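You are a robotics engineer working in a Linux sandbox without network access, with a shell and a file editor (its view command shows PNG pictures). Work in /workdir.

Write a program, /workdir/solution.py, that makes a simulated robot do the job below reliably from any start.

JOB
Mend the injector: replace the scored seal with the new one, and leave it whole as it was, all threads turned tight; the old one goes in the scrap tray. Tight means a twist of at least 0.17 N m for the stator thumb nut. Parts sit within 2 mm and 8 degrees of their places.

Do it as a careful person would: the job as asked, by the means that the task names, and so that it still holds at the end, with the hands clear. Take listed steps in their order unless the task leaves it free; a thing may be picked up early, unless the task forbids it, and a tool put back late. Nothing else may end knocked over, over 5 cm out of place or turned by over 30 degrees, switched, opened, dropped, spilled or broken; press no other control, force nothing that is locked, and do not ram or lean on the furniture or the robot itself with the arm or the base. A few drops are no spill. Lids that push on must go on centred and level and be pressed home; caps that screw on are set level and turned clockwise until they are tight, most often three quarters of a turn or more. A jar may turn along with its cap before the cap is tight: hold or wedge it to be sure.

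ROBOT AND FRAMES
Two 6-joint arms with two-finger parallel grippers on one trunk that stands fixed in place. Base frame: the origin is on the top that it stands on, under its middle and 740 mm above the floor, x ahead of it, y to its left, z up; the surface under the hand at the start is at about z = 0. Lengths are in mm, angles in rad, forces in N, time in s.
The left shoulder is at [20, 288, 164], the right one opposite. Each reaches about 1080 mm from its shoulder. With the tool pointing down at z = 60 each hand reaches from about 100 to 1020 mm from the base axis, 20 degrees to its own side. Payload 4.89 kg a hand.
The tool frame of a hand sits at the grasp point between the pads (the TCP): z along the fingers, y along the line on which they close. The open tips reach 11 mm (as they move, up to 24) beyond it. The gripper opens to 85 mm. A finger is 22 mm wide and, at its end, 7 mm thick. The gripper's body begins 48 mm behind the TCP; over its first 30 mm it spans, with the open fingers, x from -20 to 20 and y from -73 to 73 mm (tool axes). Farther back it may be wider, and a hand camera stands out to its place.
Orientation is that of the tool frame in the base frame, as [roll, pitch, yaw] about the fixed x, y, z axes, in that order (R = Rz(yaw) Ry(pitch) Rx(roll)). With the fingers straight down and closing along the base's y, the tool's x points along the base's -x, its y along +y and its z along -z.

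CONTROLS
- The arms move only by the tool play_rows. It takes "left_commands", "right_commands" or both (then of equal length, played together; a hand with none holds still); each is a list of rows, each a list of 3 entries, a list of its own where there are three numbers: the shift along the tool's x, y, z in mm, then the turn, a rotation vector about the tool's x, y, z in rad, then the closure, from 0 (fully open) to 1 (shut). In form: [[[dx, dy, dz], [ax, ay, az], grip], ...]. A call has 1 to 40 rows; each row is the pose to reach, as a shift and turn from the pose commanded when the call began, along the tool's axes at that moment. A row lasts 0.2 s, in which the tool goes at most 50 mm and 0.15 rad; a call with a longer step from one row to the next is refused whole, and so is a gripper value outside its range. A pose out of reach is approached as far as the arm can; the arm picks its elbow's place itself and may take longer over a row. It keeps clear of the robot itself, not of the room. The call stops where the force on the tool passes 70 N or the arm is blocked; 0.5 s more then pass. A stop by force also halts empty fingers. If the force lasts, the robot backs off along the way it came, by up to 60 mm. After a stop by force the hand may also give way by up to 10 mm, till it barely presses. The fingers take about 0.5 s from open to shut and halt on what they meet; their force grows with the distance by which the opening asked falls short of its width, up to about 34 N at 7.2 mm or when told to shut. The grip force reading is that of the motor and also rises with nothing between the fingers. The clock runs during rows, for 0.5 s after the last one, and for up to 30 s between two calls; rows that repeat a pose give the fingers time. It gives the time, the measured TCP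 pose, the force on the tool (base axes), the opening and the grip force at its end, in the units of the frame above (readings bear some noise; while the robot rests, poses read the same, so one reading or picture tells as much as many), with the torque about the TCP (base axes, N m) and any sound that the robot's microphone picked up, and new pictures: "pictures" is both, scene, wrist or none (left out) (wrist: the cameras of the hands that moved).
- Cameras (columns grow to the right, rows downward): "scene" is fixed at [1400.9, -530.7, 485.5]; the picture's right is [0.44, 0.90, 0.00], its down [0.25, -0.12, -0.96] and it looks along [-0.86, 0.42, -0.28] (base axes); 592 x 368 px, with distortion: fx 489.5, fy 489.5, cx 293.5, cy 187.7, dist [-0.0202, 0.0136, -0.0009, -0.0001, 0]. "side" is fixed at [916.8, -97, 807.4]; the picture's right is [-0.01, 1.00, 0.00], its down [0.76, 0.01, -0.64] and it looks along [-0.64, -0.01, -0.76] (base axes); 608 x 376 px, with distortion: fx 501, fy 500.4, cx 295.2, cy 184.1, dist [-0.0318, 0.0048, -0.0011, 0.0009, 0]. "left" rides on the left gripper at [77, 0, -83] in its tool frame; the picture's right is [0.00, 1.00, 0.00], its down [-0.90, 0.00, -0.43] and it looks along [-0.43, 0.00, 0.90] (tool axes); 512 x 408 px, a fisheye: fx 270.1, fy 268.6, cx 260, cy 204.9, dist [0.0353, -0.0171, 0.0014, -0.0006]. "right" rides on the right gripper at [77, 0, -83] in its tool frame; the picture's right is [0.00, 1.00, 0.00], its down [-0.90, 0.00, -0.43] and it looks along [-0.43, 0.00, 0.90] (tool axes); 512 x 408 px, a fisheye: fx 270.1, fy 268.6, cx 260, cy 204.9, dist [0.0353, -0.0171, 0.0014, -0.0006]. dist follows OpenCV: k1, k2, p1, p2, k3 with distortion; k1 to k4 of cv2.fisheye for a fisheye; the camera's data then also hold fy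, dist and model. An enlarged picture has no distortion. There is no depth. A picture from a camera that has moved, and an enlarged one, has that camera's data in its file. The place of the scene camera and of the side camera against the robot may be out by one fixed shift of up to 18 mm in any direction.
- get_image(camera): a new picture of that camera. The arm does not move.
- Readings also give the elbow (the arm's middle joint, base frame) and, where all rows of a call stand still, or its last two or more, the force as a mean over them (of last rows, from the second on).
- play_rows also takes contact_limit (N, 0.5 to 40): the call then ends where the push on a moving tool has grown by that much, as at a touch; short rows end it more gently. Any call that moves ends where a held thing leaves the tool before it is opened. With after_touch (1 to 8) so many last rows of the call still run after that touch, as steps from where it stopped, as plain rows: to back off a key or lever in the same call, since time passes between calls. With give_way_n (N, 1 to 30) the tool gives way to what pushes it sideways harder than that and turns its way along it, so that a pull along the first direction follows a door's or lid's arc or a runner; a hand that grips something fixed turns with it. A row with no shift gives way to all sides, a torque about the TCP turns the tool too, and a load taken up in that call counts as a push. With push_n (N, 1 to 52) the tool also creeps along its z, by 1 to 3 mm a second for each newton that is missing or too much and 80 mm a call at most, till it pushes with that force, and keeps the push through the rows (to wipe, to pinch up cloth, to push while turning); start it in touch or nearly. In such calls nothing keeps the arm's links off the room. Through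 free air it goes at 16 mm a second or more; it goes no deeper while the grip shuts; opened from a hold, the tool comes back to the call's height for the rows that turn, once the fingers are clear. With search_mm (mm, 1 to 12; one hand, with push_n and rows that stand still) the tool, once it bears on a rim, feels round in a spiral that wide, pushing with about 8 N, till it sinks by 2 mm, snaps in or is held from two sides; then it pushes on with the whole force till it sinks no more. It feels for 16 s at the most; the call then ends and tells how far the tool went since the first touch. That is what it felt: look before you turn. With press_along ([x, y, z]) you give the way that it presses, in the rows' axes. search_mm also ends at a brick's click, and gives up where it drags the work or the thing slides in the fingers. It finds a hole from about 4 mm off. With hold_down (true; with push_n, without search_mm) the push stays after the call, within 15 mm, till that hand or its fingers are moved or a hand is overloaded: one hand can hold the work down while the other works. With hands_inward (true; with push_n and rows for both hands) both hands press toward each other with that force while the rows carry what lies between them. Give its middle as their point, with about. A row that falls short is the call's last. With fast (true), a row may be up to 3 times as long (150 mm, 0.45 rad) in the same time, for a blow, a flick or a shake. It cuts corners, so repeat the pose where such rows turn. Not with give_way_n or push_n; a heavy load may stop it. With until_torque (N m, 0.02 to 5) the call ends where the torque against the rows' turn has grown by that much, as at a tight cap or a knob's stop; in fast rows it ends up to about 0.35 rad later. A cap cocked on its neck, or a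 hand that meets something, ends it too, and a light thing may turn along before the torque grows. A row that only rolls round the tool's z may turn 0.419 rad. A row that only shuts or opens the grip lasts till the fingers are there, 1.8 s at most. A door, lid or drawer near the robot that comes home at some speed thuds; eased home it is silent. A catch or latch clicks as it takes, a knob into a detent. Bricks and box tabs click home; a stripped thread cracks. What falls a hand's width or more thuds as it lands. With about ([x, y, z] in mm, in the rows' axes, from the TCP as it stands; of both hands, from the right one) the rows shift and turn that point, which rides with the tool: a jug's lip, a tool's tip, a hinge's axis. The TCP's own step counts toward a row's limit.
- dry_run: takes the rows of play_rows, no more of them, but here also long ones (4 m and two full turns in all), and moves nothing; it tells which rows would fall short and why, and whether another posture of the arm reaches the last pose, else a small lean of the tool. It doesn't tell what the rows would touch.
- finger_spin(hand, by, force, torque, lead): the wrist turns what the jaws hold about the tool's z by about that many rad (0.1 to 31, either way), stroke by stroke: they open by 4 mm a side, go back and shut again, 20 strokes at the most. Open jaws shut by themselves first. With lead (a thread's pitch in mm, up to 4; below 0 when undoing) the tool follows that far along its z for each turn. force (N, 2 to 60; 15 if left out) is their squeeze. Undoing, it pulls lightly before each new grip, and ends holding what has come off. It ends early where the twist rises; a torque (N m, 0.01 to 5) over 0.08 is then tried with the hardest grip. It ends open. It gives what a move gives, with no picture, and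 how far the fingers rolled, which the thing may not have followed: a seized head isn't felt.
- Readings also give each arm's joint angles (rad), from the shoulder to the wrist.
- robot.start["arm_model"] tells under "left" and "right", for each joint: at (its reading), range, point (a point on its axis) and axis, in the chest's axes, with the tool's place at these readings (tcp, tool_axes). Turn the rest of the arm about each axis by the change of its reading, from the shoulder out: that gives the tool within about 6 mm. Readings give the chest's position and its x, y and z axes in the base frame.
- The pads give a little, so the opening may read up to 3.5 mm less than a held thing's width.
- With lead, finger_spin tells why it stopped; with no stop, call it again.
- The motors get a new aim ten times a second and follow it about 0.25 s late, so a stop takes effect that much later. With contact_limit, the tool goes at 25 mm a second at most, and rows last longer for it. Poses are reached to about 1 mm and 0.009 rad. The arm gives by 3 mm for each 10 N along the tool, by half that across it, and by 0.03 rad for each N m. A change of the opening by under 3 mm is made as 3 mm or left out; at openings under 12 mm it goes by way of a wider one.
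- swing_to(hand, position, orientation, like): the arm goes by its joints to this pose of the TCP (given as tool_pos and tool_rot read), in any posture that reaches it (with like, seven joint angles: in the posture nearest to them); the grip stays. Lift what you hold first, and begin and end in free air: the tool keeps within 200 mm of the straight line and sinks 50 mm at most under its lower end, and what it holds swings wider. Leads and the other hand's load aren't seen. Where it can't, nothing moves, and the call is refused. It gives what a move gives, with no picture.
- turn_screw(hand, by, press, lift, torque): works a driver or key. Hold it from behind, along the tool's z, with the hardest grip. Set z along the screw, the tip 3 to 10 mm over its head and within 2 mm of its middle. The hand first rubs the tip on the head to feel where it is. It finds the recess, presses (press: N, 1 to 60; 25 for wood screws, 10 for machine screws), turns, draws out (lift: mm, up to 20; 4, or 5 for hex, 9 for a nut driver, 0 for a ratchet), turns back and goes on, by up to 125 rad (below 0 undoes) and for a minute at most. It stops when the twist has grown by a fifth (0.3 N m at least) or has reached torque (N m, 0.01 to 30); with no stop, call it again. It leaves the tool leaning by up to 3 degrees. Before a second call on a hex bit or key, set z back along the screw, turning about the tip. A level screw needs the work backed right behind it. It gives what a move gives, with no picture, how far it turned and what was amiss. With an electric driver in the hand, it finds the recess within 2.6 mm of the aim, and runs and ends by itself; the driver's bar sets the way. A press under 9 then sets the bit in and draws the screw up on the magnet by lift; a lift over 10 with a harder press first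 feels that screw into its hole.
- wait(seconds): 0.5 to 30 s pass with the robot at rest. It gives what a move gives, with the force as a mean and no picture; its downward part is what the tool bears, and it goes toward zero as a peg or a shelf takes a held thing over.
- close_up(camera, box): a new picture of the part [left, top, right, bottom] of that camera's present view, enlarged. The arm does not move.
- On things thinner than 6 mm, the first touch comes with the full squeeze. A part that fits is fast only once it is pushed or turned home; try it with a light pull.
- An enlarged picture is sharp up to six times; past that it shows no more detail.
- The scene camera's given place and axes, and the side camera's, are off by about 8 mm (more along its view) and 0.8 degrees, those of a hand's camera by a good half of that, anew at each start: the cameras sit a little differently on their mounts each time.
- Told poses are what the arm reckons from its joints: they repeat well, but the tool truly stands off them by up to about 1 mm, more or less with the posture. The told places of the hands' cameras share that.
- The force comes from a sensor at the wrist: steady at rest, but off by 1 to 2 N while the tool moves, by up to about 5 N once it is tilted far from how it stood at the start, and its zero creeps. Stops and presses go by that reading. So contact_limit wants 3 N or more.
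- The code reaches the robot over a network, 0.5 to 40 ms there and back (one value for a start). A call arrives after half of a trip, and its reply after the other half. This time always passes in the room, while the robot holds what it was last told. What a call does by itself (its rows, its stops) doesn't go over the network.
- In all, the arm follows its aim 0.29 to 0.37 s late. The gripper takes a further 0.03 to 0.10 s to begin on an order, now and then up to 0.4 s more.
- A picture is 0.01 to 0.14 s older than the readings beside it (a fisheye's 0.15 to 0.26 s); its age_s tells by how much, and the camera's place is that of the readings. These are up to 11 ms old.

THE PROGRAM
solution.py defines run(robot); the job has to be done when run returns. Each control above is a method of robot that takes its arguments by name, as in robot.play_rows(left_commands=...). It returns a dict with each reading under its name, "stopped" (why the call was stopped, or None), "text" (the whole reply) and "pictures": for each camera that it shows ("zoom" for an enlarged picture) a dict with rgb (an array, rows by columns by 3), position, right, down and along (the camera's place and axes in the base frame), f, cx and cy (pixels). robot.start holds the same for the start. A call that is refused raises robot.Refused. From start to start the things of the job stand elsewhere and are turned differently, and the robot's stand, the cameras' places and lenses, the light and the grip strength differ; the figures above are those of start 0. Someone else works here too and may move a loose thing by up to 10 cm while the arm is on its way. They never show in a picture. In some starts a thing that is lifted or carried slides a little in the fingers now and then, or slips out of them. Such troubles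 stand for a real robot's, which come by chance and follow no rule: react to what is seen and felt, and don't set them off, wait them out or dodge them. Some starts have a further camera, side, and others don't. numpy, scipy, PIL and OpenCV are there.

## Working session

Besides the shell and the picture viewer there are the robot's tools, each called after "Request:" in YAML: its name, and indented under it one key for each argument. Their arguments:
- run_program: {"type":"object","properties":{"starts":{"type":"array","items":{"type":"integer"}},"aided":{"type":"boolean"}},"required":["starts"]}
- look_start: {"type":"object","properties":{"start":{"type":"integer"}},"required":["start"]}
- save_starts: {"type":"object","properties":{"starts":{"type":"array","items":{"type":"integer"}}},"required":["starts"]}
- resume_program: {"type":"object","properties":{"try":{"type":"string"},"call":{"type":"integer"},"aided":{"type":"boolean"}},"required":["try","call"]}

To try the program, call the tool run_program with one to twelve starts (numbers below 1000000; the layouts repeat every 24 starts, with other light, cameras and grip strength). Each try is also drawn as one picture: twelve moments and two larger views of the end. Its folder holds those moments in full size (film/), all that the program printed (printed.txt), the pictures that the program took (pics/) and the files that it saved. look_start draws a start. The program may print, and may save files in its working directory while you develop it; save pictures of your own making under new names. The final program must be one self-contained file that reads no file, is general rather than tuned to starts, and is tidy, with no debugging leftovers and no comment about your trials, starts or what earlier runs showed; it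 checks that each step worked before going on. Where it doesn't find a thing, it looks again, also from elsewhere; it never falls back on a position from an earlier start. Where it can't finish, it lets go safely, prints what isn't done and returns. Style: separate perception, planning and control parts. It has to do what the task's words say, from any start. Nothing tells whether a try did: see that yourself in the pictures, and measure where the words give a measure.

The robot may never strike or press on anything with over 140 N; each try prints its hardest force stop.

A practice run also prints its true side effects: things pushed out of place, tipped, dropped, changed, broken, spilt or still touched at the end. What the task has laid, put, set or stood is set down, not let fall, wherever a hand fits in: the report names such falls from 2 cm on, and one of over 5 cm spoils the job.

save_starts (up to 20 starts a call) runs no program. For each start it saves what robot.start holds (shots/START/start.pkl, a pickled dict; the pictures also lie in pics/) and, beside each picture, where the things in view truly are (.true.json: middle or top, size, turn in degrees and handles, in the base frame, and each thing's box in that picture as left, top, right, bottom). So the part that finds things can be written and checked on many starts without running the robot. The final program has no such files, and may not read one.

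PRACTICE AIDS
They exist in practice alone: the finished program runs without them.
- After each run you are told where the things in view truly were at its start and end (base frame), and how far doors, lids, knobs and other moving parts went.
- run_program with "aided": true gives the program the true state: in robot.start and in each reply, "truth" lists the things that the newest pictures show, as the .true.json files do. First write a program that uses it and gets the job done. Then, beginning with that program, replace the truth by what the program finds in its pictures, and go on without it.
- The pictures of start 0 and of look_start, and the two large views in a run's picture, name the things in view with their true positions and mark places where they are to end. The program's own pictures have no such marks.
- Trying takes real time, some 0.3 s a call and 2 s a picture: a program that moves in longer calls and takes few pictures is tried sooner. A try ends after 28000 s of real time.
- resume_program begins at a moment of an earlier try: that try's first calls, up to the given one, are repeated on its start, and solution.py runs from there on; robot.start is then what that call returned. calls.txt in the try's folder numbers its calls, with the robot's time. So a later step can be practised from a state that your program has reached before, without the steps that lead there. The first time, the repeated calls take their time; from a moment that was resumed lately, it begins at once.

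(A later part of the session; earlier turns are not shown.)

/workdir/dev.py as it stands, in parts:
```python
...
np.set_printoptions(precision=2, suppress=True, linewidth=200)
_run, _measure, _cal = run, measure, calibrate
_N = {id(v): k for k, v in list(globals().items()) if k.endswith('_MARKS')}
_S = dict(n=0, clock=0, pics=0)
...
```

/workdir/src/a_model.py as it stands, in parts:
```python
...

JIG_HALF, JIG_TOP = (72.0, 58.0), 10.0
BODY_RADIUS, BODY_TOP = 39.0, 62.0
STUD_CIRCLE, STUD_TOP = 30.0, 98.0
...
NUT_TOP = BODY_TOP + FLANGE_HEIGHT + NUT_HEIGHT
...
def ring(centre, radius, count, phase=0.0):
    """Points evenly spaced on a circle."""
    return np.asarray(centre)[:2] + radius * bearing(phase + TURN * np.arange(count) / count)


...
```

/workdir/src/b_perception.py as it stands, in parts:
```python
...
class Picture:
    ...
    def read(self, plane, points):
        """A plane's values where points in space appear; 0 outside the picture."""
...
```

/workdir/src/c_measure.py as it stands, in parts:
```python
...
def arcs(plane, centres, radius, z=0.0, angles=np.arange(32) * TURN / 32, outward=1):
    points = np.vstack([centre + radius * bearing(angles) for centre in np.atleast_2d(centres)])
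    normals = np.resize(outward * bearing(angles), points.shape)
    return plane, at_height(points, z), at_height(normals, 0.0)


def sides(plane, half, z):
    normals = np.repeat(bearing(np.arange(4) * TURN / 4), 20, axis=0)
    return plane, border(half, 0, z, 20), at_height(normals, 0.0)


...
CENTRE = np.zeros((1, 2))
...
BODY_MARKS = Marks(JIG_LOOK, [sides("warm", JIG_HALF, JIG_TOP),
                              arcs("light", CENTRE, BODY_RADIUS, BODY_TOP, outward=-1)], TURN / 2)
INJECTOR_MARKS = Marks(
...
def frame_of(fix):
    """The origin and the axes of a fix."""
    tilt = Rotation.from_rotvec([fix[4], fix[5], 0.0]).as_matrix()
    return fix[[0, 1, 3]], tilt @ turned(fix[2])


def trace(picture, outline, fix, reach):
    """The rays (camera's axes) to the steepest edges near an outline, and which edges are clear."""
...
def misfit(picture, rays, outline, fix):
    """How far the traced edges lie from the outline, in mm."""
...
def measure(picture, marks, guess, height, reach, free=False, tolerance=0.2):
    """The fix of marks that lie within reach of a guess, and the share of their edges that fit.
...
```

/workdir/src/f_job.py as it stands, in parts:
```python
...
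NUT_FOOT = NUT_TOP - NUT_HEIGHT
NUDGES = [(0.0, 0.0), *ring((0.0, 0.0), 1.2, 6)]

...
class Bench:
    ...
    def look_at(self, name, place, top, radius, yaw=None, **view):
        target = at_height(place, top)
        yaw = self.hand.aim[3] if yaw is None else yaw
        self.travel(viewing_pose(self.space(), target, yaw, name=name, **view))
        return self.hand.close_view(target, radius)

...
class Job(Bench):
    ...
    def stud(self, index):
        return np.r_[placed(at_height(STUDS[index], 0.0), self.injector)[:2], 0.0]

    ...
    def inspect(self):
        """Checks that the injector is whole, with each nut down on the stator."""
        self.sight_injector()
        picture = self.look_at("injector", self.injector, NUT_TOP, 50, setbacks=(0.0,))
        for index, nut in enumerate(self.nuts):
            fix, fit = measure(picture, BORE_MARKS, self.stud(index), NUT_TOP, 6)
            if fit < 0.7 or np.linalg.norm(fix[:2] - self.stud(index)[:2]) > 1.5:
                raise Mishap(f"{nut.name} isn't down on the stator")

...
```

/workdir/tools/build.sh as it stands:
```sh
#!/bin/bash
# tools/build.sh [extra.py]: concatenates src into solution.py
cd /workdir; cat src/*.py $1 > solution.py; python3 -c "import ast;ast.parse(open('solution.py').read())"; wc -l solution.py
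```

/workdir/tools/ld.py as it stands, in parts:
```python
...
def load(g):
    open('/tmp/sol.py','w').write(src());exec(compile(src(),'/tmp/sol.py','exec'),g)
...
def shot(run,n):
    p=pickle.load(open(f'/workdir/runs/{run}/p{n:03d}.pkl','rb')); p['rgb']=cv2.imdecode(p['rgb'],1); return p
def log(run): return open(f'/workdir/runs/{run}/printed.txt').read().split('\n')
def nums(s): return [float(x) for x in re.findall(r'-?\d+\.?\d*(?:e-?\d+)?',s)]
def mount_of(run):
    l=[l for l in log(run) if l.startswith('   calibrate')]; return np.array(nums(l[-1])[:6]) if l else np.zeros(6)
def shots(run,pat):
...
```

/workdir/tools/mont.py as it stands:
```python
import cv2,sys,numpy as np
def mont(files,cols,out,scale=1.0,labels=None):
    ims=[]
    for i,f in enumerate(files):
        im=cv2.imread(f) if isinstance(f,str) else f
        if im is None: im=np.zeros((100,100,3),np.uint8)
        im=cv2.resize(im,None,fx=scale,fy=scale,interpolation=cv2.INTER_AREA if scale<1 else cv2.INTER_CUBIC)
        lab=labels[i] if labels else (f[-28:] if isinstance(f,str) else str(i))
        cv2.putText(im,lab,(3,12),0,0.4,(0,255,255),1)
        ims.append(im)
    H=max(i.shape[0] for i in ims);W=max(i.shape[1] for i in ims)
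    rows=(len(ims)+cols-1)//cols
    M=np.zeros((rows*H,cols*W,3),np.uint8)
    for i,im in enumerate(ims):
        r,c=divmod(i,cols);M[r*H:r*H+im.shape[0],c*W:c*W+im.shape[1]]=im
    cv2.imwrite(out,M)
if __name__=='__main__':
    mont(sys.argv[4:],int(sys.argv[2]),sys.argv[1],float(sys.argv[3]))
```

View /workdir/view/a.png

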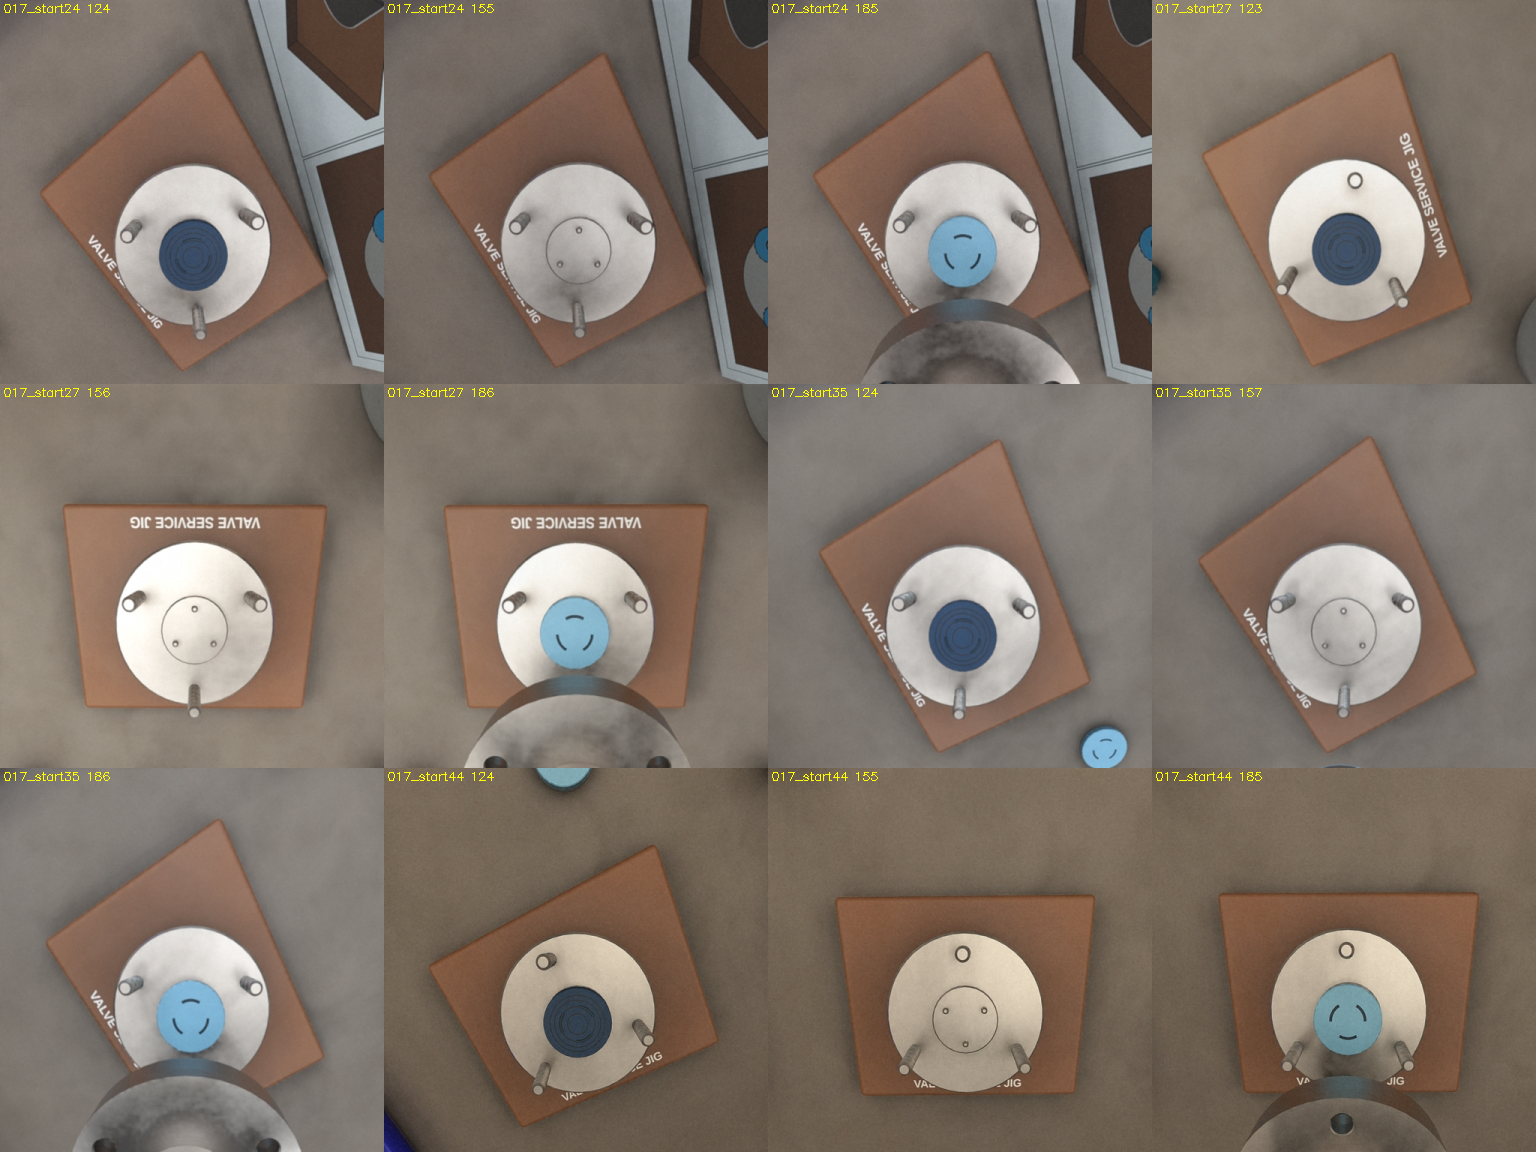

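```bash
cd /workdir && cat >> tools/ld.py <<'E'
def table_of(g,run,side=None):
    "table colour of the working hand's camera, from the survey"
    L=log(run); hand=[l for l in L if 'jaws<calibrate_camera' in l][0].split()[2]
    ns=[n for n,_ in shots(run,'wide_view<survey')]
    return g['Picture'](shot(run,ns[0] if hand=='l' else ns[1])).table
def pic(g,run,n):
    return g['Picture'](shot(run,n),mount_of(run),table_of(g,run))
def bgr(p): return np.ascontiguousarray((p.shot if hasattr(p,'shot') else p)['rgb'][...,::-1])
E
cat > /tmp/v.py <<'E'
import sys; sys.path.insert(0,'/workdir/tools')
from ld import *
load(globals())
data=[]
for r in ['017_start24','017_start27','017_start35','017_start44']:
    for n,ms in shots(r,'BODY_M')[:3]:
        p=pic(globals(),r,n); v=nums(ms[0]); fix=np.r_[v[4:8],0,0]
        fix,fit=measure(p,BODY_MARKS,fix[:3],0,12,tolerance=0.5)
        rays,clear=trace(p,BODY_MARKS.outline,fix,2.5)
        g=misfit(p,rays,BODY_MARKS.outline,fix)
        print(r,n,'%.2f'%fit,[round(float(np.median(g[i*20:i*20+20])),2) for i in range(4)],clear[:80].mean(),'rim',np.percentile(g[80:],[15,50,85]),clear[80:].mean(), 'eye',(p.position-frame_of(fix)[0])@frame_of(fix)[1])
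        data.append((p,rays,clear,fix))
def err(u):
    out=[]
    for i,(p,rays,clear,fix) in enumerate(data):
        o=[sides("warm",u[:2],u[2]),arcs("light",CENTRE,u[3],62,outward=-1)]
        out.append(misfit(p,rays,o,fix+np.r_[u[4+3*i:7+3*i],0,0,0])[clear])
    return np.concatenate(out)
r=least_squares(err,np.r_[72,58,10,39,np.zeros(3*len(data))],loss='cauchy',f_scale=0.2)
print(r.x[:4],np.mean(np.abs(r.fun)<0.5),np.mean(np.abs(r.fun)<0.2)); print(r.x[4:].reshape(-1,3))
ims=[];lab=[]
for r in ['017_start24','017_start27','017_start35','017_start44']:
    for n,ms in shots(r,'close_view<look_at<inspect')[:1]+shots(r,'check_grip<mate<fit_nut')[:2]:
        ims.append(bgr(shot(r,n))); lab.append(f'{r} {n}')
mont(ims,4,'/workdir/view/a.png',0.75,lab)
E
python3 /tmp/v.py
```

```text
017_start24 124 0.63 [0.02, 0.13, 0.68, 0.06] 1.0 rim [0.3 0.6 1.3] 1.0 eye [-32.09  16.16 263.32]
017_start24 155 0.61 [0.1, 0.13, 0.65, 0.08] 1.0 rim [0.31 0.78 1.4 ] 1.0 eye [-32.77  13.23 262.9 ]
017_start24 185 0.52 [0.69, 0.18, 0.01, 0.12] 0.7875 rim [-0.83  0.65  1.18] 0.90625 eye [-31.59  13.19 264.02]
017_start27 123 0.61 [0.99, 0.13, 0.0, 0.45] 1.0 rim [0.2  0.65 1.29] 1.0 eye [ 29.25 -12.46 269.99]
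017_start27 156 0.43 [1.36, 0.34, 0.36, 0.66] 0.9875 rim [-0.08  0.49  1.1 ] 1.0 eye [  1.68 -31.2  270.58]
017_start27 186 0.45 [0.07, 0.21, 1.14, 0.06] 0.8875 rim [0.12 0.85 1.19] 0.78125 eye [ -1.48 -31.68 269.59]
017_start35 124 0.64 [0.07, 0.37, 0.88, 0.13] 1.0 rim [0.06 0.54 1.36] 1.0 eye [-25.7   15.32 264.13]
017_start35 157 0.64 [0.08, 0.23, 0.73, 0.12] 1.0 rim [0.08 0.65 1.42] 1.0 eye [-23.68  16.87 264.71]
017_start35 186 0.48 [0.73, 0.11, 0.07, 0.18] 0.7625 rim [-0.18  0.81  0.93] 0.875 eye [-23.    16.04 264.61]
017_start44 124 0.79 [0.36, 0.07, 0.13, 0.07] 1.0 rim [0.26 0.9  1.62] 1.0 eye [ 18.74  28.37 261.33]
017_start44 155 0.72 [0.29, 0.16, 0.21, 0.13] 1.0 rim [0.57 0.97 1.34] 1.0 eye [  4.45  33.69 262.21]
017_start44 185 0.62 [0.21, 0.07, 0.18, 0.12] 0.8875 rim [-1.48  0.74  1.24] 1.0 eye [  4.19  32.61 261.51]
[71.85 57.74 11.9  38.19] 0.927843137254902 0.7725490196078432
[[ 0.3  -0.48  0.  ]
 [ 0.29 -0.46  0.  ]
 [-0.2  -0.06  0.  ]
 [ 0.15 -0.67  0.  ]
 [ 0.06 -0.51  0.  ]
 [-0.25  0.39 -0.  ]
 [ 0.56  0.39  0.  ]
 [ 0.43  0.34  0.  ]
 [ 0.   -0.13 -0.  ]
 [ 0.24 -0.35 -0.  ]
 [ 0.29 -0.1   0.  ]
 [ 0.2  -0.12 -0.  ]]
```

View /workdir/view/a.png

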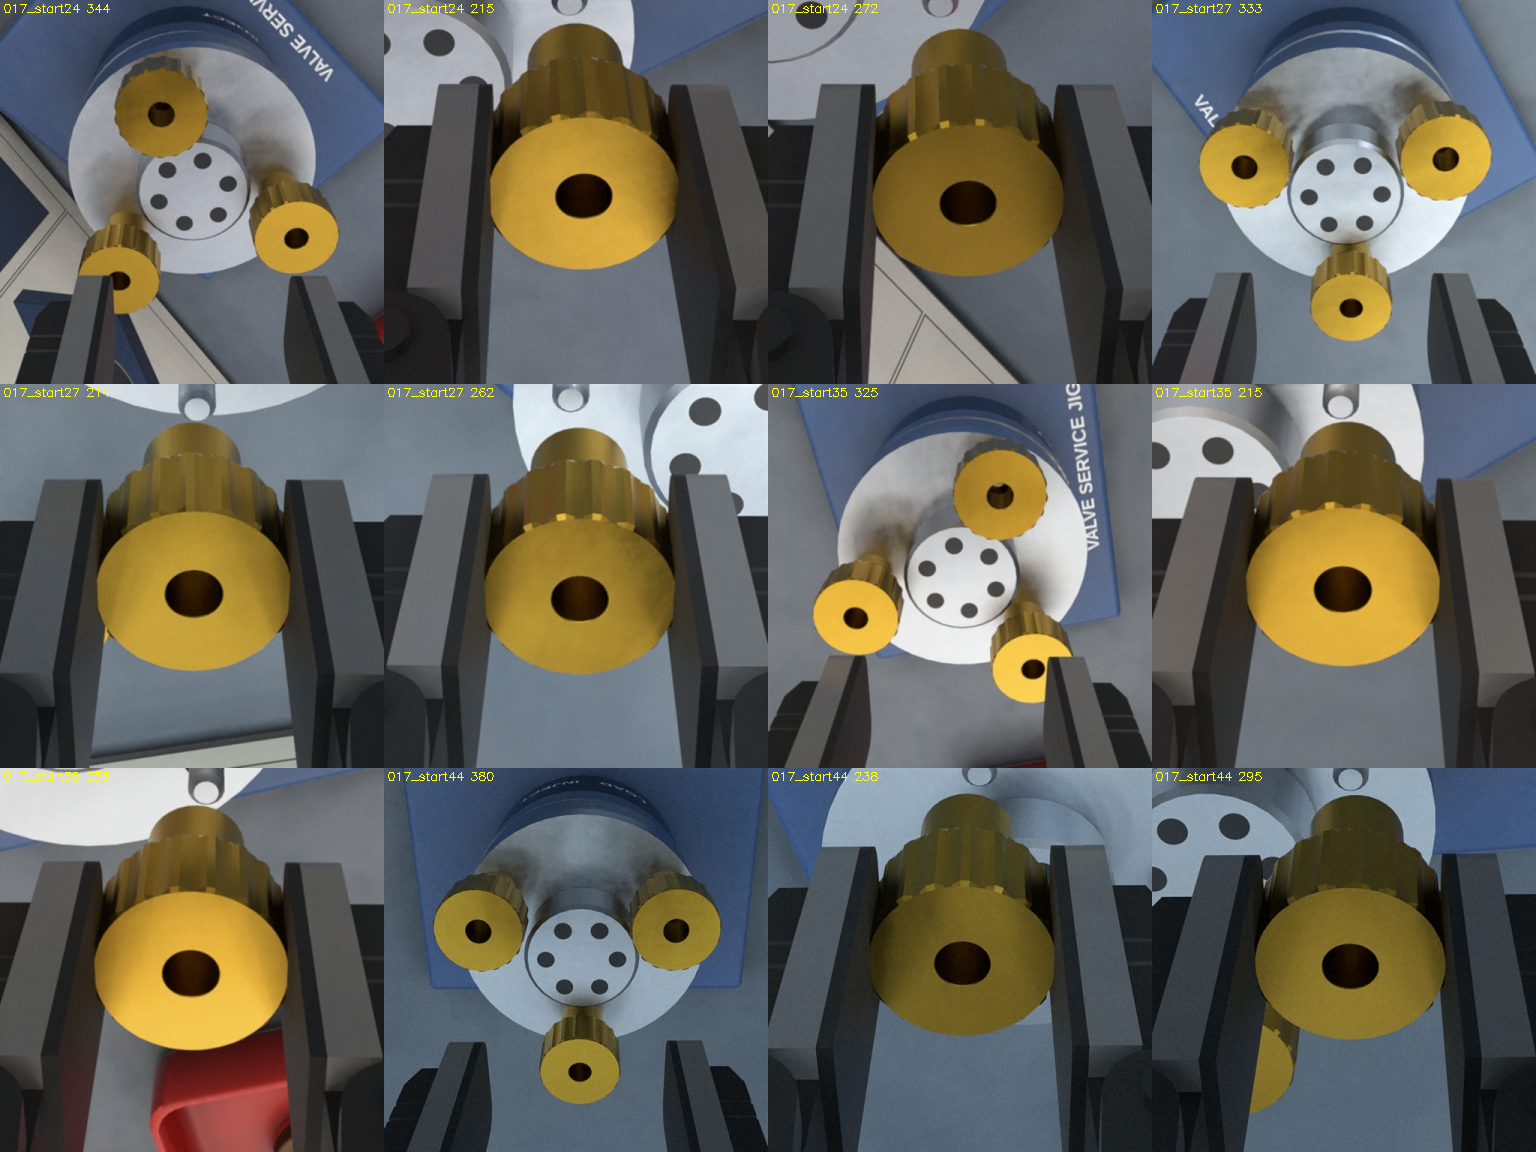

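```bash
cd /workdir && grep -n "" runs/017_start27/printed.txt | sed -n '/#199 /,/#228 /p' | cut -c1-150;  sed -n '/#222 /,/#260 /p;/#320 /,/#357 /p' runs/017_start44/printed.txt | cut -c1-140
```

```text
#320 653 r move<travel<look_at<sight<pick<fit_nut [444.4, -16.7, 179.8] -178 F [-1.0, 0.2, -0.2] Tz -0.02 w 36.3 0.0 
#321 close_up close_view<look_at<sight<pick<fit_nut
   measure BORE_MARKS guess [399.65 -19.71   0.1 ] 30.0 -> [399.65 -19.44   0.1   30.  ] [0. 0.] fit 1.00
#323 655 r move<travel<close_on<pick<fit_nut [398.8, -18.9, 180.0] -178 F [-0.3, 0.3, 0.2] Tz -0.01 w 36.3 0.1 
#324 656 r move<settle<close_on<pick<fit_nut [399.0, -18.9, 57.9] -178 F [-0.9, 0.1, 0.1] Tz 0.0 w 36.3 0.1 
#325 658 r move<settle<close_on<pick<fit_nut [399.1, -18.9, 58.1] -178 F [-1.0, 0.2, 0.0] Tz 0.01 w 36.3 0.0 
#326 659 r move<settle<close_on<pick<fit_nut [400.4, -19.2, 58.1] -178 F [-0.8, 0.1, 0.2] Tz -0.01 w 36.3 0.2 
#327 660 r feel<close_on<pick<fit_nut [400.1, -19.2, 42.9] -178 F [-0.6, 0.2, 0.3] Tz 0.0 w 36.3 0.0 
#328 661 r jaws<close_on<pick<fit_nut [400.2, -19.1, 42.4] -178 F [-0.6, 0.4, 0.5] Tz 0.0 w 24.1 33.0 
#329 663 r move<withdraw<pick<fit_nut [399.8, -19.6, 180.5] -178 F [-0.6, 0.2, -1.0] Tz -0.02 w 24.1 33.0 
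#331 665 r move<travel<look_at<sight_injector<fit_nut [324.5, -121.3, 179.5] -178 F [-0.5, 0.8, -0.5] Tz -0.02 w 24.1 33.1 
#332 close_up close_view<look_at<sight_injector<fit_nut
   measure PORT_MARKS guess [ 278.58 -122.12    4.82] 100.0 -> [ 279.22 -122.02    4.82  100.  ] [0. 0.] fit 1.00
#334 667 r move<travel<mate<fit_nut [268.5, -150.0, 179.5] -178 F [-0.4, 0.9, -0.6] Tz -0.01 w 24.1 32.7 
#335 668 r move<mate<fit_nut [268.4, -150.1, 158.8] -178 F [-0.9, 0.4, -0.2] Tz 0.0 w 24.1 32.6 
#336 close_up close_view<check_grip<mate<fit_nut
   measure BORE_MARKS guess [ 267.85 -150.44    0.1 ] 146.4 -> [ 267.81 -149.95    0.1   146.05] [-2.  2.] fit 1.00
   measure BORE_MARKS guess [ 267.85 -150.44    0.1 ] 146.4 -> [ 267.53 -149.94    0.1   146.4 ] [0. 0.] fit 1.00
#337 669 r move<settle<mate<fit_nut [268.8, -151.0, 158.5] -178 F [-0.5, 0.3, -0.4] Tz -0.01 w 24.1 32.7 
#338 670 r move<settle<mate<fit_nut [268.5, -150.0, 158.4] -178 F [-0.3, 0.3, -0.6] Tz 0.0 w 24.1 32.6 
#339 672 r move<settle<mate<fit_nut [267.8, -149.1, 158.2] -178 F [-0.4, 0.3, -0.5] Tz -0.01 w 24.1 32.7 
#340 674 r feel<mate<fit_nut [267.9, -149.1, 139.4] -178 F [-0.8, -0.6, 0.7] Tz 0.0 w 24.1 32.7 stopped in row 11 (right hand): the force on
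#341 676 r strain<mate<fit_nut [268.0, -149.2, 144.6] -178 F [-0.9, -0.2, -1.0] Tz -0.01 w 24.1 32.9 
#342 678 r move<settle<mate<fit_nut [268.7, -148.7, 144.4] -178 F [-0.6, 0.2, -0.7] Tz -0.01 w 24.1 33.0 
#343 679 r move<settle<mate<fit_nut [269.4, -149.7, 144.3] -178 F [-0.9, 0.1, -0.8] Tz -0.02 w 24.1 32.9 
#344 680 r feel<mate<fit_nut [268.7, -149.7, 139.3] -178 F [-0.7, -0.1, -0.6] Tz -0.02 w 24.1 33.7 stopped in row 5 (right hand): the force 
#345 682 r strain<mate<fit_nut [269.3, -149.4, 145.0] -178 F [-0.7, 0.2, -1.1] Tz -0.02 w 24.1 32.8 
#346 683 r move<settle<mate<fit_nut [268.8, -148.4, 144.8] -178 F [-0.5, 0.1, -1.0] Tz -0.01 w 24.1 33.0 
#347 685 r feel<mate<fit_nut [268.6, -148.8, 139.4] -178 F [-0.9, 0.0, 0.2] Tz -0.01 w 24.1 33.0 stopped in row 5 (right hand): the force on
#348 687 r strain<mate<fit_nut [268.9, -148.9, 144.0] -178 F [-0.7, 0.4, -0.6] Tz -0.03 w 24.1 32.8 
#349 688 r move<settle<mate<fit_nut [267.8, -149.2, 144.9] -178 F [-0.5, 0.2, -0.7] Tz -0.02 w 24.1 33.1 
#350 689 r move<settle<mate<fit_nut [267.3, -148.3, 144.5] -178 F [-0.5, 0.0, -0.7] Tz -0.03 w 24.1 32.7 
#351 691 r feel<mate<fit_nut [267.8, -148.7, 139.4] -178 F [0.6, -1.6, 0.0] Tz -0.02 w 24.1 33.0 stopped in row 5 (right hand): the force on
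#352 692 r strain<mate<fit_nut [267.4, -148.4, 144.3] -178 F [-0.6, -0.1, -1.0] Tz -0.03 w 24.1 33.1 
#353 694 r move<settle<mate<fit_nut [266.8, -149.8, 144.7] -178 F [-0.5, -0.1, -0.8] Tz -0.02 w 24.1 32.7 
#354 696 r feel<mate<fit_nut [266.8, -150.0, 132.6] -178 F [-0.4, -0.1, 0.2] Tz -0.01 w 24.1 32.7 stopped in row 8 (right hand): the force o
#355 697 r jaws<release<fit_nut [266.4, -149.2, 132.8] -178 F [-0.5, 0.0, 0.3] Tz -0.03 w 36.0 0.0 
#356 701 r wind<fit_nut [267.1, -149.8, 132.7] 15 F [0.6, -3.7, 0.0] Tz 0.01 w 23.8 17.1 
#357 704 r wind<fit_nut [266.9, -149.9, 131.6] 45 F [1.0, -3.6, 0.1] Tz -0.01 w 23.8 20.4 
```

```bash
cd /workdir && sed -n '/#200 /,/#228 /p;/#246 /,/#268 /p' runs/017_start27/printed.txt | cut -c1-140;  sed -n '/#223 /,/#260 /p' runs/017_start44/printed.txt | cut -c1-140
```

```text
#200 414 l move<travel<look_at<sight<pick<fit_nut [378.3, -56.5, 180.2] -148 F [0.7, 0.3, 0.0] Tz 0.0 w 42.3 0.0 
#201 close_up close_view<look_at<sight<pick<fit_nut
   measure BORE_MARKS guess [339.9  -80.38  -0.13] 30.0 -> [339.42 -80.57  -0.13  30.  ] [0. 0.] fit 1.00
#203 415 l move<travel<close_on<pick<fit_nut [339.3, -80.8, 179.9] -145 F [0.8, 1.3, 0.1] Tz 0.01 w 36.4 0.0 
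#204 417 l move<settle<close_on<pick<fit_nut [339.8, -80.5, 58.0] -145 F [1.2, 1.0, 1.4] Tz 0.01 w 36.4 0.0 
#205 418 l feel<close_on<pick<fit_nut [339.6, -80.4, 42.8] -145 F [0.7, 0.5, 0.2] Tz 0.03 w 36.4 0.1 
#206 419 l jaws<close_on<pick<fit_nut [339.6, -80.4, 43.0] -145 F [0.7, 0.5, 1.1] Tz 0.02 w 23.5 40.9 
#207 421 l move<withdraw<pick<fit_nut [339.5, -80.5, 180.2] -145 F [0.0, 1.1, 0.6] Tz 0.0 w 23.5 41.1 
#209 423 l move<travel<look_at<sight_injector<fit_nut [212.9, -18.5, 180.0] -145 F [0.8, 0.0, 0.6] Tz 0.0 w 23.5 41.0 
#210 close_up close_view<look_at<sight_injector<fit_nut
   measure PORT_MARKS guess [176.12 -44.62   5.27] 100.0 -> [176.15 -44.95   5.27 100.  ] [0. 0.] fit 1.00
#212 424 l move<travel<mate<fit_nut [201.8, -29.2, 179.6] -145 F [0.7, 0.9, -0.5] Tz 0.0 w 23.5 41.3 
#213 426 l move<mate<fit_nut [202.0, -29.1, 158.9] -145 F [0.9, 1.2, 0.2] Tz 0.02 w 23.5 41.2 
#214 close_up close_view<check_grip<mate<fit_nut
   measure BORE_MARKS guess [201.82 -29.27  -0.13] 145.9 -> [202.7  -28.26  -0.13 145.93] [-9.  3.] fit 1.00
   measure BORE_MARKS guess [201.82 -29.27  -0.13] 145.9 -> [202.72 -28.24  -0.13 145.9 ] [0. 0.] fit 1.00
#215 427 l move<settle<mate<fit_nut [201.0, -29.2, 158.6] -145 F [0.8, 1.0, 0.5] Tz 0.02 w 23.5 41.0 
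#216 428 l move<settle<mate<fit_nut [201.2, -30.2, 158.6] -145 F [0.8, 0.8, -0.1] Tz 0.0 w 23.5 40.8 
#217 431 l feel<mate<fit_nut [200.6, -30.8, 140.9] -145 F [1.6, 1.2, 0.9] Tz 0.01 w 23.5 41.2 stopped in row 11 (left hand): the force on th
#218 433 l strain<mate<fit_nut [200.5, -30.5, 145.9] -145 F [0.1, 0.3, -1.2] Tz -0.01 w 23.5 40.6 
#219 434 l move<settle<mate<fit_nut [201.3, -30.1, 145.7] -145 F [0.6, -0.1, -0.8] Tz 0.0 w 23.5 41.7 
#220 436 l move<settle<mate<fit_nut [202.5, -30.8, 145.5] -145 F [0.5, -0.4, -1.0] Tz 0.0 w 23.5 41.2 
#221 437 l move<settle<mate<fit_nut [202.6, -30.1, 146.0] -145 F [0.5, -0.4, -0.5] Tz -0.01 w 23.5 41.5 
#222 438 l feel<mate<fit_nut [202.4, -30.6, 141.0] -145 F [0.3, 1.2, 0.9] Tz 0.01 w 23.5 41.0 stopped in row 5 (left hand): the force on the
#223 440 l strain<mate<fit_nut [202.5, -29.6, 146.0] -145 F [-0.1, -0.4, -0.8] Tz -0.01 w 23.5 41.0 
#224 442 l move<settle<mate<fit_nut [201.7, -28.8, 145.8] -145 F [0.1, 0.8, -0.8] Tz 0.0 w 23.5 41.1 
#225 444 l feel<mate<fit_nut [201.9, -28.4, 132.9] -145 F [0.9, 1.1, 0.1] Tz 0.01 w 23.5 41.0 stopped in row 9 (left hand): the force on the
#226 445 l jaws<release<fit_nut [201.8, -28.4, 132.9] -145 F [1.0, 0.8, -0.2] Tz 0.0 w 36.4 0.0 
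#227 448 l wind<fit_nut [202.0, -28.4, 132.8] -71 F [1.8, 0.9, 1.0] Tz 0.0 w 24.1 16.7 
#228 452 l wind<fit_nut [202.1, -28.4, 132.0] -41 F [-0.8, 4.3, 1.0] Tz 0.03 w 24.1 16.5 
#223 432 r move<travel<look_at<sight<pick<fit_nut [315.8, -252.1, 179.8] -10 F [-1.1, 0.1, 0.3] Tz -0.01 w 42.2 0.1 
#224 close_up close_view<look_at<sight<pick<fit_nut
   measure BORE_MARKS guess [ 359.92 -260.42   -0.44] 30.0 -> [ 360.57 -260.75   -0.44   30.  ] [0. 0.] fit 1.00
#226 434 r move<travel<close_on<pick<fit_nut [360.5, -260.6, 179.9] -10 F [-0.9, -0.1, -0.2] Tz 0.0 w 36.3 0.0 
#227 436 r move<settle<close_on<pick<fit_nut [360.0, -260.8, 58.3] -10 F [-0.5, 0.1, 0.3] Tz 0.01 w 36.3 0.0 
#228 437 r move<settle<close_on<pick<fit_nut [360.8, -260.5, 58.2] -10 F [-0.5, 0.3, 0.3] Tz 0.01 w 36.3 0.0 
#229 438 r feel<close_on<pick<fit_nut [361.2, -260.5, 42.0] -10 F [-0.8, 0.2, 0.5] Tz 0.02 w 36.3 0.0 
#230 439 r jaws<close_on<pick<fit_nut [361.2, -260.4, 42.1] -10 F [-0.8, 0.2, 0.9] Tz 0.02 w 23.1 31.9 
#231 441 r move<withdraw<pick<fit_nut [360.9, -260.5, 180.1] -10 F [-0.7, 0.1, -0.5] Tz -0.03 w 23.1 31.0 
#233 444 r move<travel<look_at<sight_injector<fit_nut [234.7, -114.0, 180.4] -10 F [-0.5, -0.2, -0.6] Tz 0.0 w 23.1 31.8 
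#234 close_up close_view<look_at<sight_injector<fit_nut
   measure PORT_MARKS guess [ 279.03 -122.57    4.82] 100.0 -> [ 279.48 -122.      4.82  100.  ] [0. 0.] fit 1.00
#236 445 r move<travel<mate<fit_nut [310.3, -118.3, 179.8] -10 F [-0.8, 0.1, -0.5] Tz 0.0 w 23.1 31.3 
#237 446 r move<mate<fit_nut [310.1, -118.3, 158.1] -10 F [-0.3, 0.1, 0.2] Tz 0.0 w 23.1 32.0 
#238 close_up close_view<check_grip<mate<fit_nut
   measure BORE_MARKS guess [ 309.47 -118.65   -0.44] 146.0 -> [ 309.9  -118.45   -0.44  146.45] [-10. -23.] fit 1.00
   measure BORE_MARKS guess [ 309.47 -118.65   -0.44] 146.0 -> [ 309.51 -118.35   -0.44  146.  ] [0. 0.] fit 1.00
#239 448 r move<settle<mate<fit_nut [310.0, -118.4, 158.2] -10 F [-0.4, -0.2, 0.3] Tz -0.01 w 23.1 31.8 
#240 451 r feel<mate<fit_nut [309.9, -118.8, 138.8] -10 F [-0.4, -0.3, 0.8] Tz 0.01 w 23.1 31.4 stopped in row 12 (right hand): the force on
#241 453 r strain<mate<fit_nut [310.1, -118.6, 144.3] -10 F [-0.3, 0.0, -0.1] Tz 0.0 w 23.1 30.7 
#242 454 r move<settle<mate<fit_nut [310.9, -118.1, 144.2] -10 F [-0.9, 0.0, -0.6] Tz 0.0 w 23.1 32.3 
#243 455 r move<settle<mate<fit_nut [311.4, -119.0, 143.9] -10 F [-0.8, 0.0, -0.6] Tz 0.0 w 23.1 31.4 
#244 457 r feel<mate<fit_nut [310.9, -119.2, 139.1] -10 F [-1.2, 0.0, 0.7] Tz 0.0 w 23.1 31.7 stopped in row 5 (right hand): the force on th
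#245 458 r strain<mate<fit_nut [311.7, -118.9, 143.7] -10 F [-0.5, -0.2, -0.5] Tz -0.01 w 23.1 31.4 
#246 460 r move<settle<mate<fit_nut [311.3, -117.8, 144.8] -10 F [-0.6, -0.2, -0.7] Tz -0.01 w 23.1 31.0 
#247 461 r move<settle<mate<fit_nut [310.6, -118.2, 144.3] -10 F [-0.3, -0.1, -0.7] Tz -0.02 w 23.1 31.7 
#248 462 r feel<mate<fit_nut [310.2, -118.6, 139.3] -10 F [-1.2, -1.0, 0.6] Tz 0.01 w 23.1 31.5 stopped in row 5 (right hand): the force on 
#249 464 r strain<mate<fit_nut [309.6, -117.6, 143.8] -10 F [-0.5, 0.2, -0.7] Tz 0.0 w 23.1 31.2 
#250 465 r move<settle<mate<fit_nut [308.7, -118.0, 144.4] -10 F [-0.6, 0.3, -0.5] Tz 0.0 w 23.1 31.4 
#251 466 r move<settle<mate<fit_nut [309.6, -117.7, 144.3] -10 F [-0.8, -0.1, -0.4] Tz 0.01 w 23.1 31.5 
#252 468 r feel<mate<fit_nut [310.0, -118.1, 139.5] -10 F [-0.1, -0.7, 0.4] Tz -0.01 w 23.1 31.3 stopped in row 5 (right hand): the force on
#253 470 r strain<mate<fit_nut [309.4, -117.5, 144.1] -10 F [-0.7, 0.0, -1.1] Tz -0.03 w 23.1 31.2 
#254 471 r move<settle<mate<fit_nut [309.0, -118.3, 144.9] -10 F [-0.4, 0.3, -0.9] Tz -0.01 w 23.1 32.1 
#255 472 r move<settle<mate<fit_nut [309.0, -118.3, 144.9] -10 F [-0.4, 0.3, -0.8] Tz -0.01 w 23.1 31.9 
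#256 474 r move<settle<mate<fit_nut [307.9, -119.1, 144.7] -10 F [-0.3, 0.2, -0.5] Tz 0.0 w 23.1 31.5 
#257 476 r feel<mate<fit_nut [309.4, -119.8, 132.0] -10 F [0.3, 0.5, -2.4] Tz 0.0 w 23.1 31.8 stopped in row 8 (right hand): the force on th
#258 477 r jaws<release<fit_nut [307.9, -119.1, 132.4] -10 F [-0.4, -0.1, 0.4] Tz 0.0 w 36.3 0.0 
#259 479 r wind<fit_nut [308.2, -119.9, 132.0] 15 F [-0.4, -0.3, 0.5] Tz -0.01 w 23.8 20.7 
#260 483 r wind<fit_nut [308.8, -119.8, 131.2] 45 F [1.0, -3.0, 0.7] Tz 0.02 w 23.1 19.7 
```

```bash
cd /workdir && python3 - <<'E'
import re
def sub(f,a,b):
    s=open(f).read(); assert s.count(a)==1,(f,a,s.count(a)); open(f,'w').write(s.replace(a,b))
sub('src/a_model.py','JIG_HALF, JIG_TOP = (72.0, 58.0), 10.0\nBODY_RADIUS, BODY_TOP = 39.0, 62.0','JIG_HALF, JIG_TOP = (71.8, 57.8), 12.0\nBODY_RADIUS, FACE_RADIUS, BODY_TOP = 39.0, 38.2, 62.0')
sub('src/c_measure.py','arcs("light", CENTRE, BODY_RADIUS, BODY_TOP','arcs("light", CENTRE, FACE_RADIUS, BODY_TOP')
sub('src/f_job.py','NUDGES = [(0.0, 0.0), *ring((0.0, 0.0), 1.2, 6)]','NUDGES = [(0.0, 0.0), *ring((0, 0), 1.3, 3), *ring((0, 0), 1.3, 3, np.pi), *ring((0, 0), 2.6, 10)]')
sub('src/f_job.py','''        picture = self.look_at("injector", self.injector, NUT_TOP, 50, setbacks=(0.0,))
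        for index, nut in enumerate(self.nuts):
''','''        for index, nut in enumerate(self.nuts):
            picture = self.look_at("injector", self.stud(index), NUT_TOP, 20, setbacks=(0.0,))
''')
sub('dev.py',"_run, _measure","""_log = open('log.txt', 'w', buffering=1); _print = print
def print(*a):
    _print(*a, file=_log)
    if not str(a[0]).startswith(('#', '   ')): _print('[%d]' % _S['n'], *a)
_run, _measure""")
sub('tools/ld.py',"def log(run): return open(f'/workdir/runs/{run}/printed.txt')","import os\ndef log(run): return open(f'/workdir/runs/{run}/'+('log.txt' if os.path.exists(f'/workdir/runs/{run}/log.txt') else 'printed.txt'))")
E
cat > tools/ed.py <<'E'
def sub(f,a,b):
    f='/workdir/'+f; s=open(f).read(); assert s.count(a)==1,(f,a,s.count(a)); open(f,'w').write(s.replace(a,b))
E
tools/build.sh dev.py
```

```text
1603 solution.py
```

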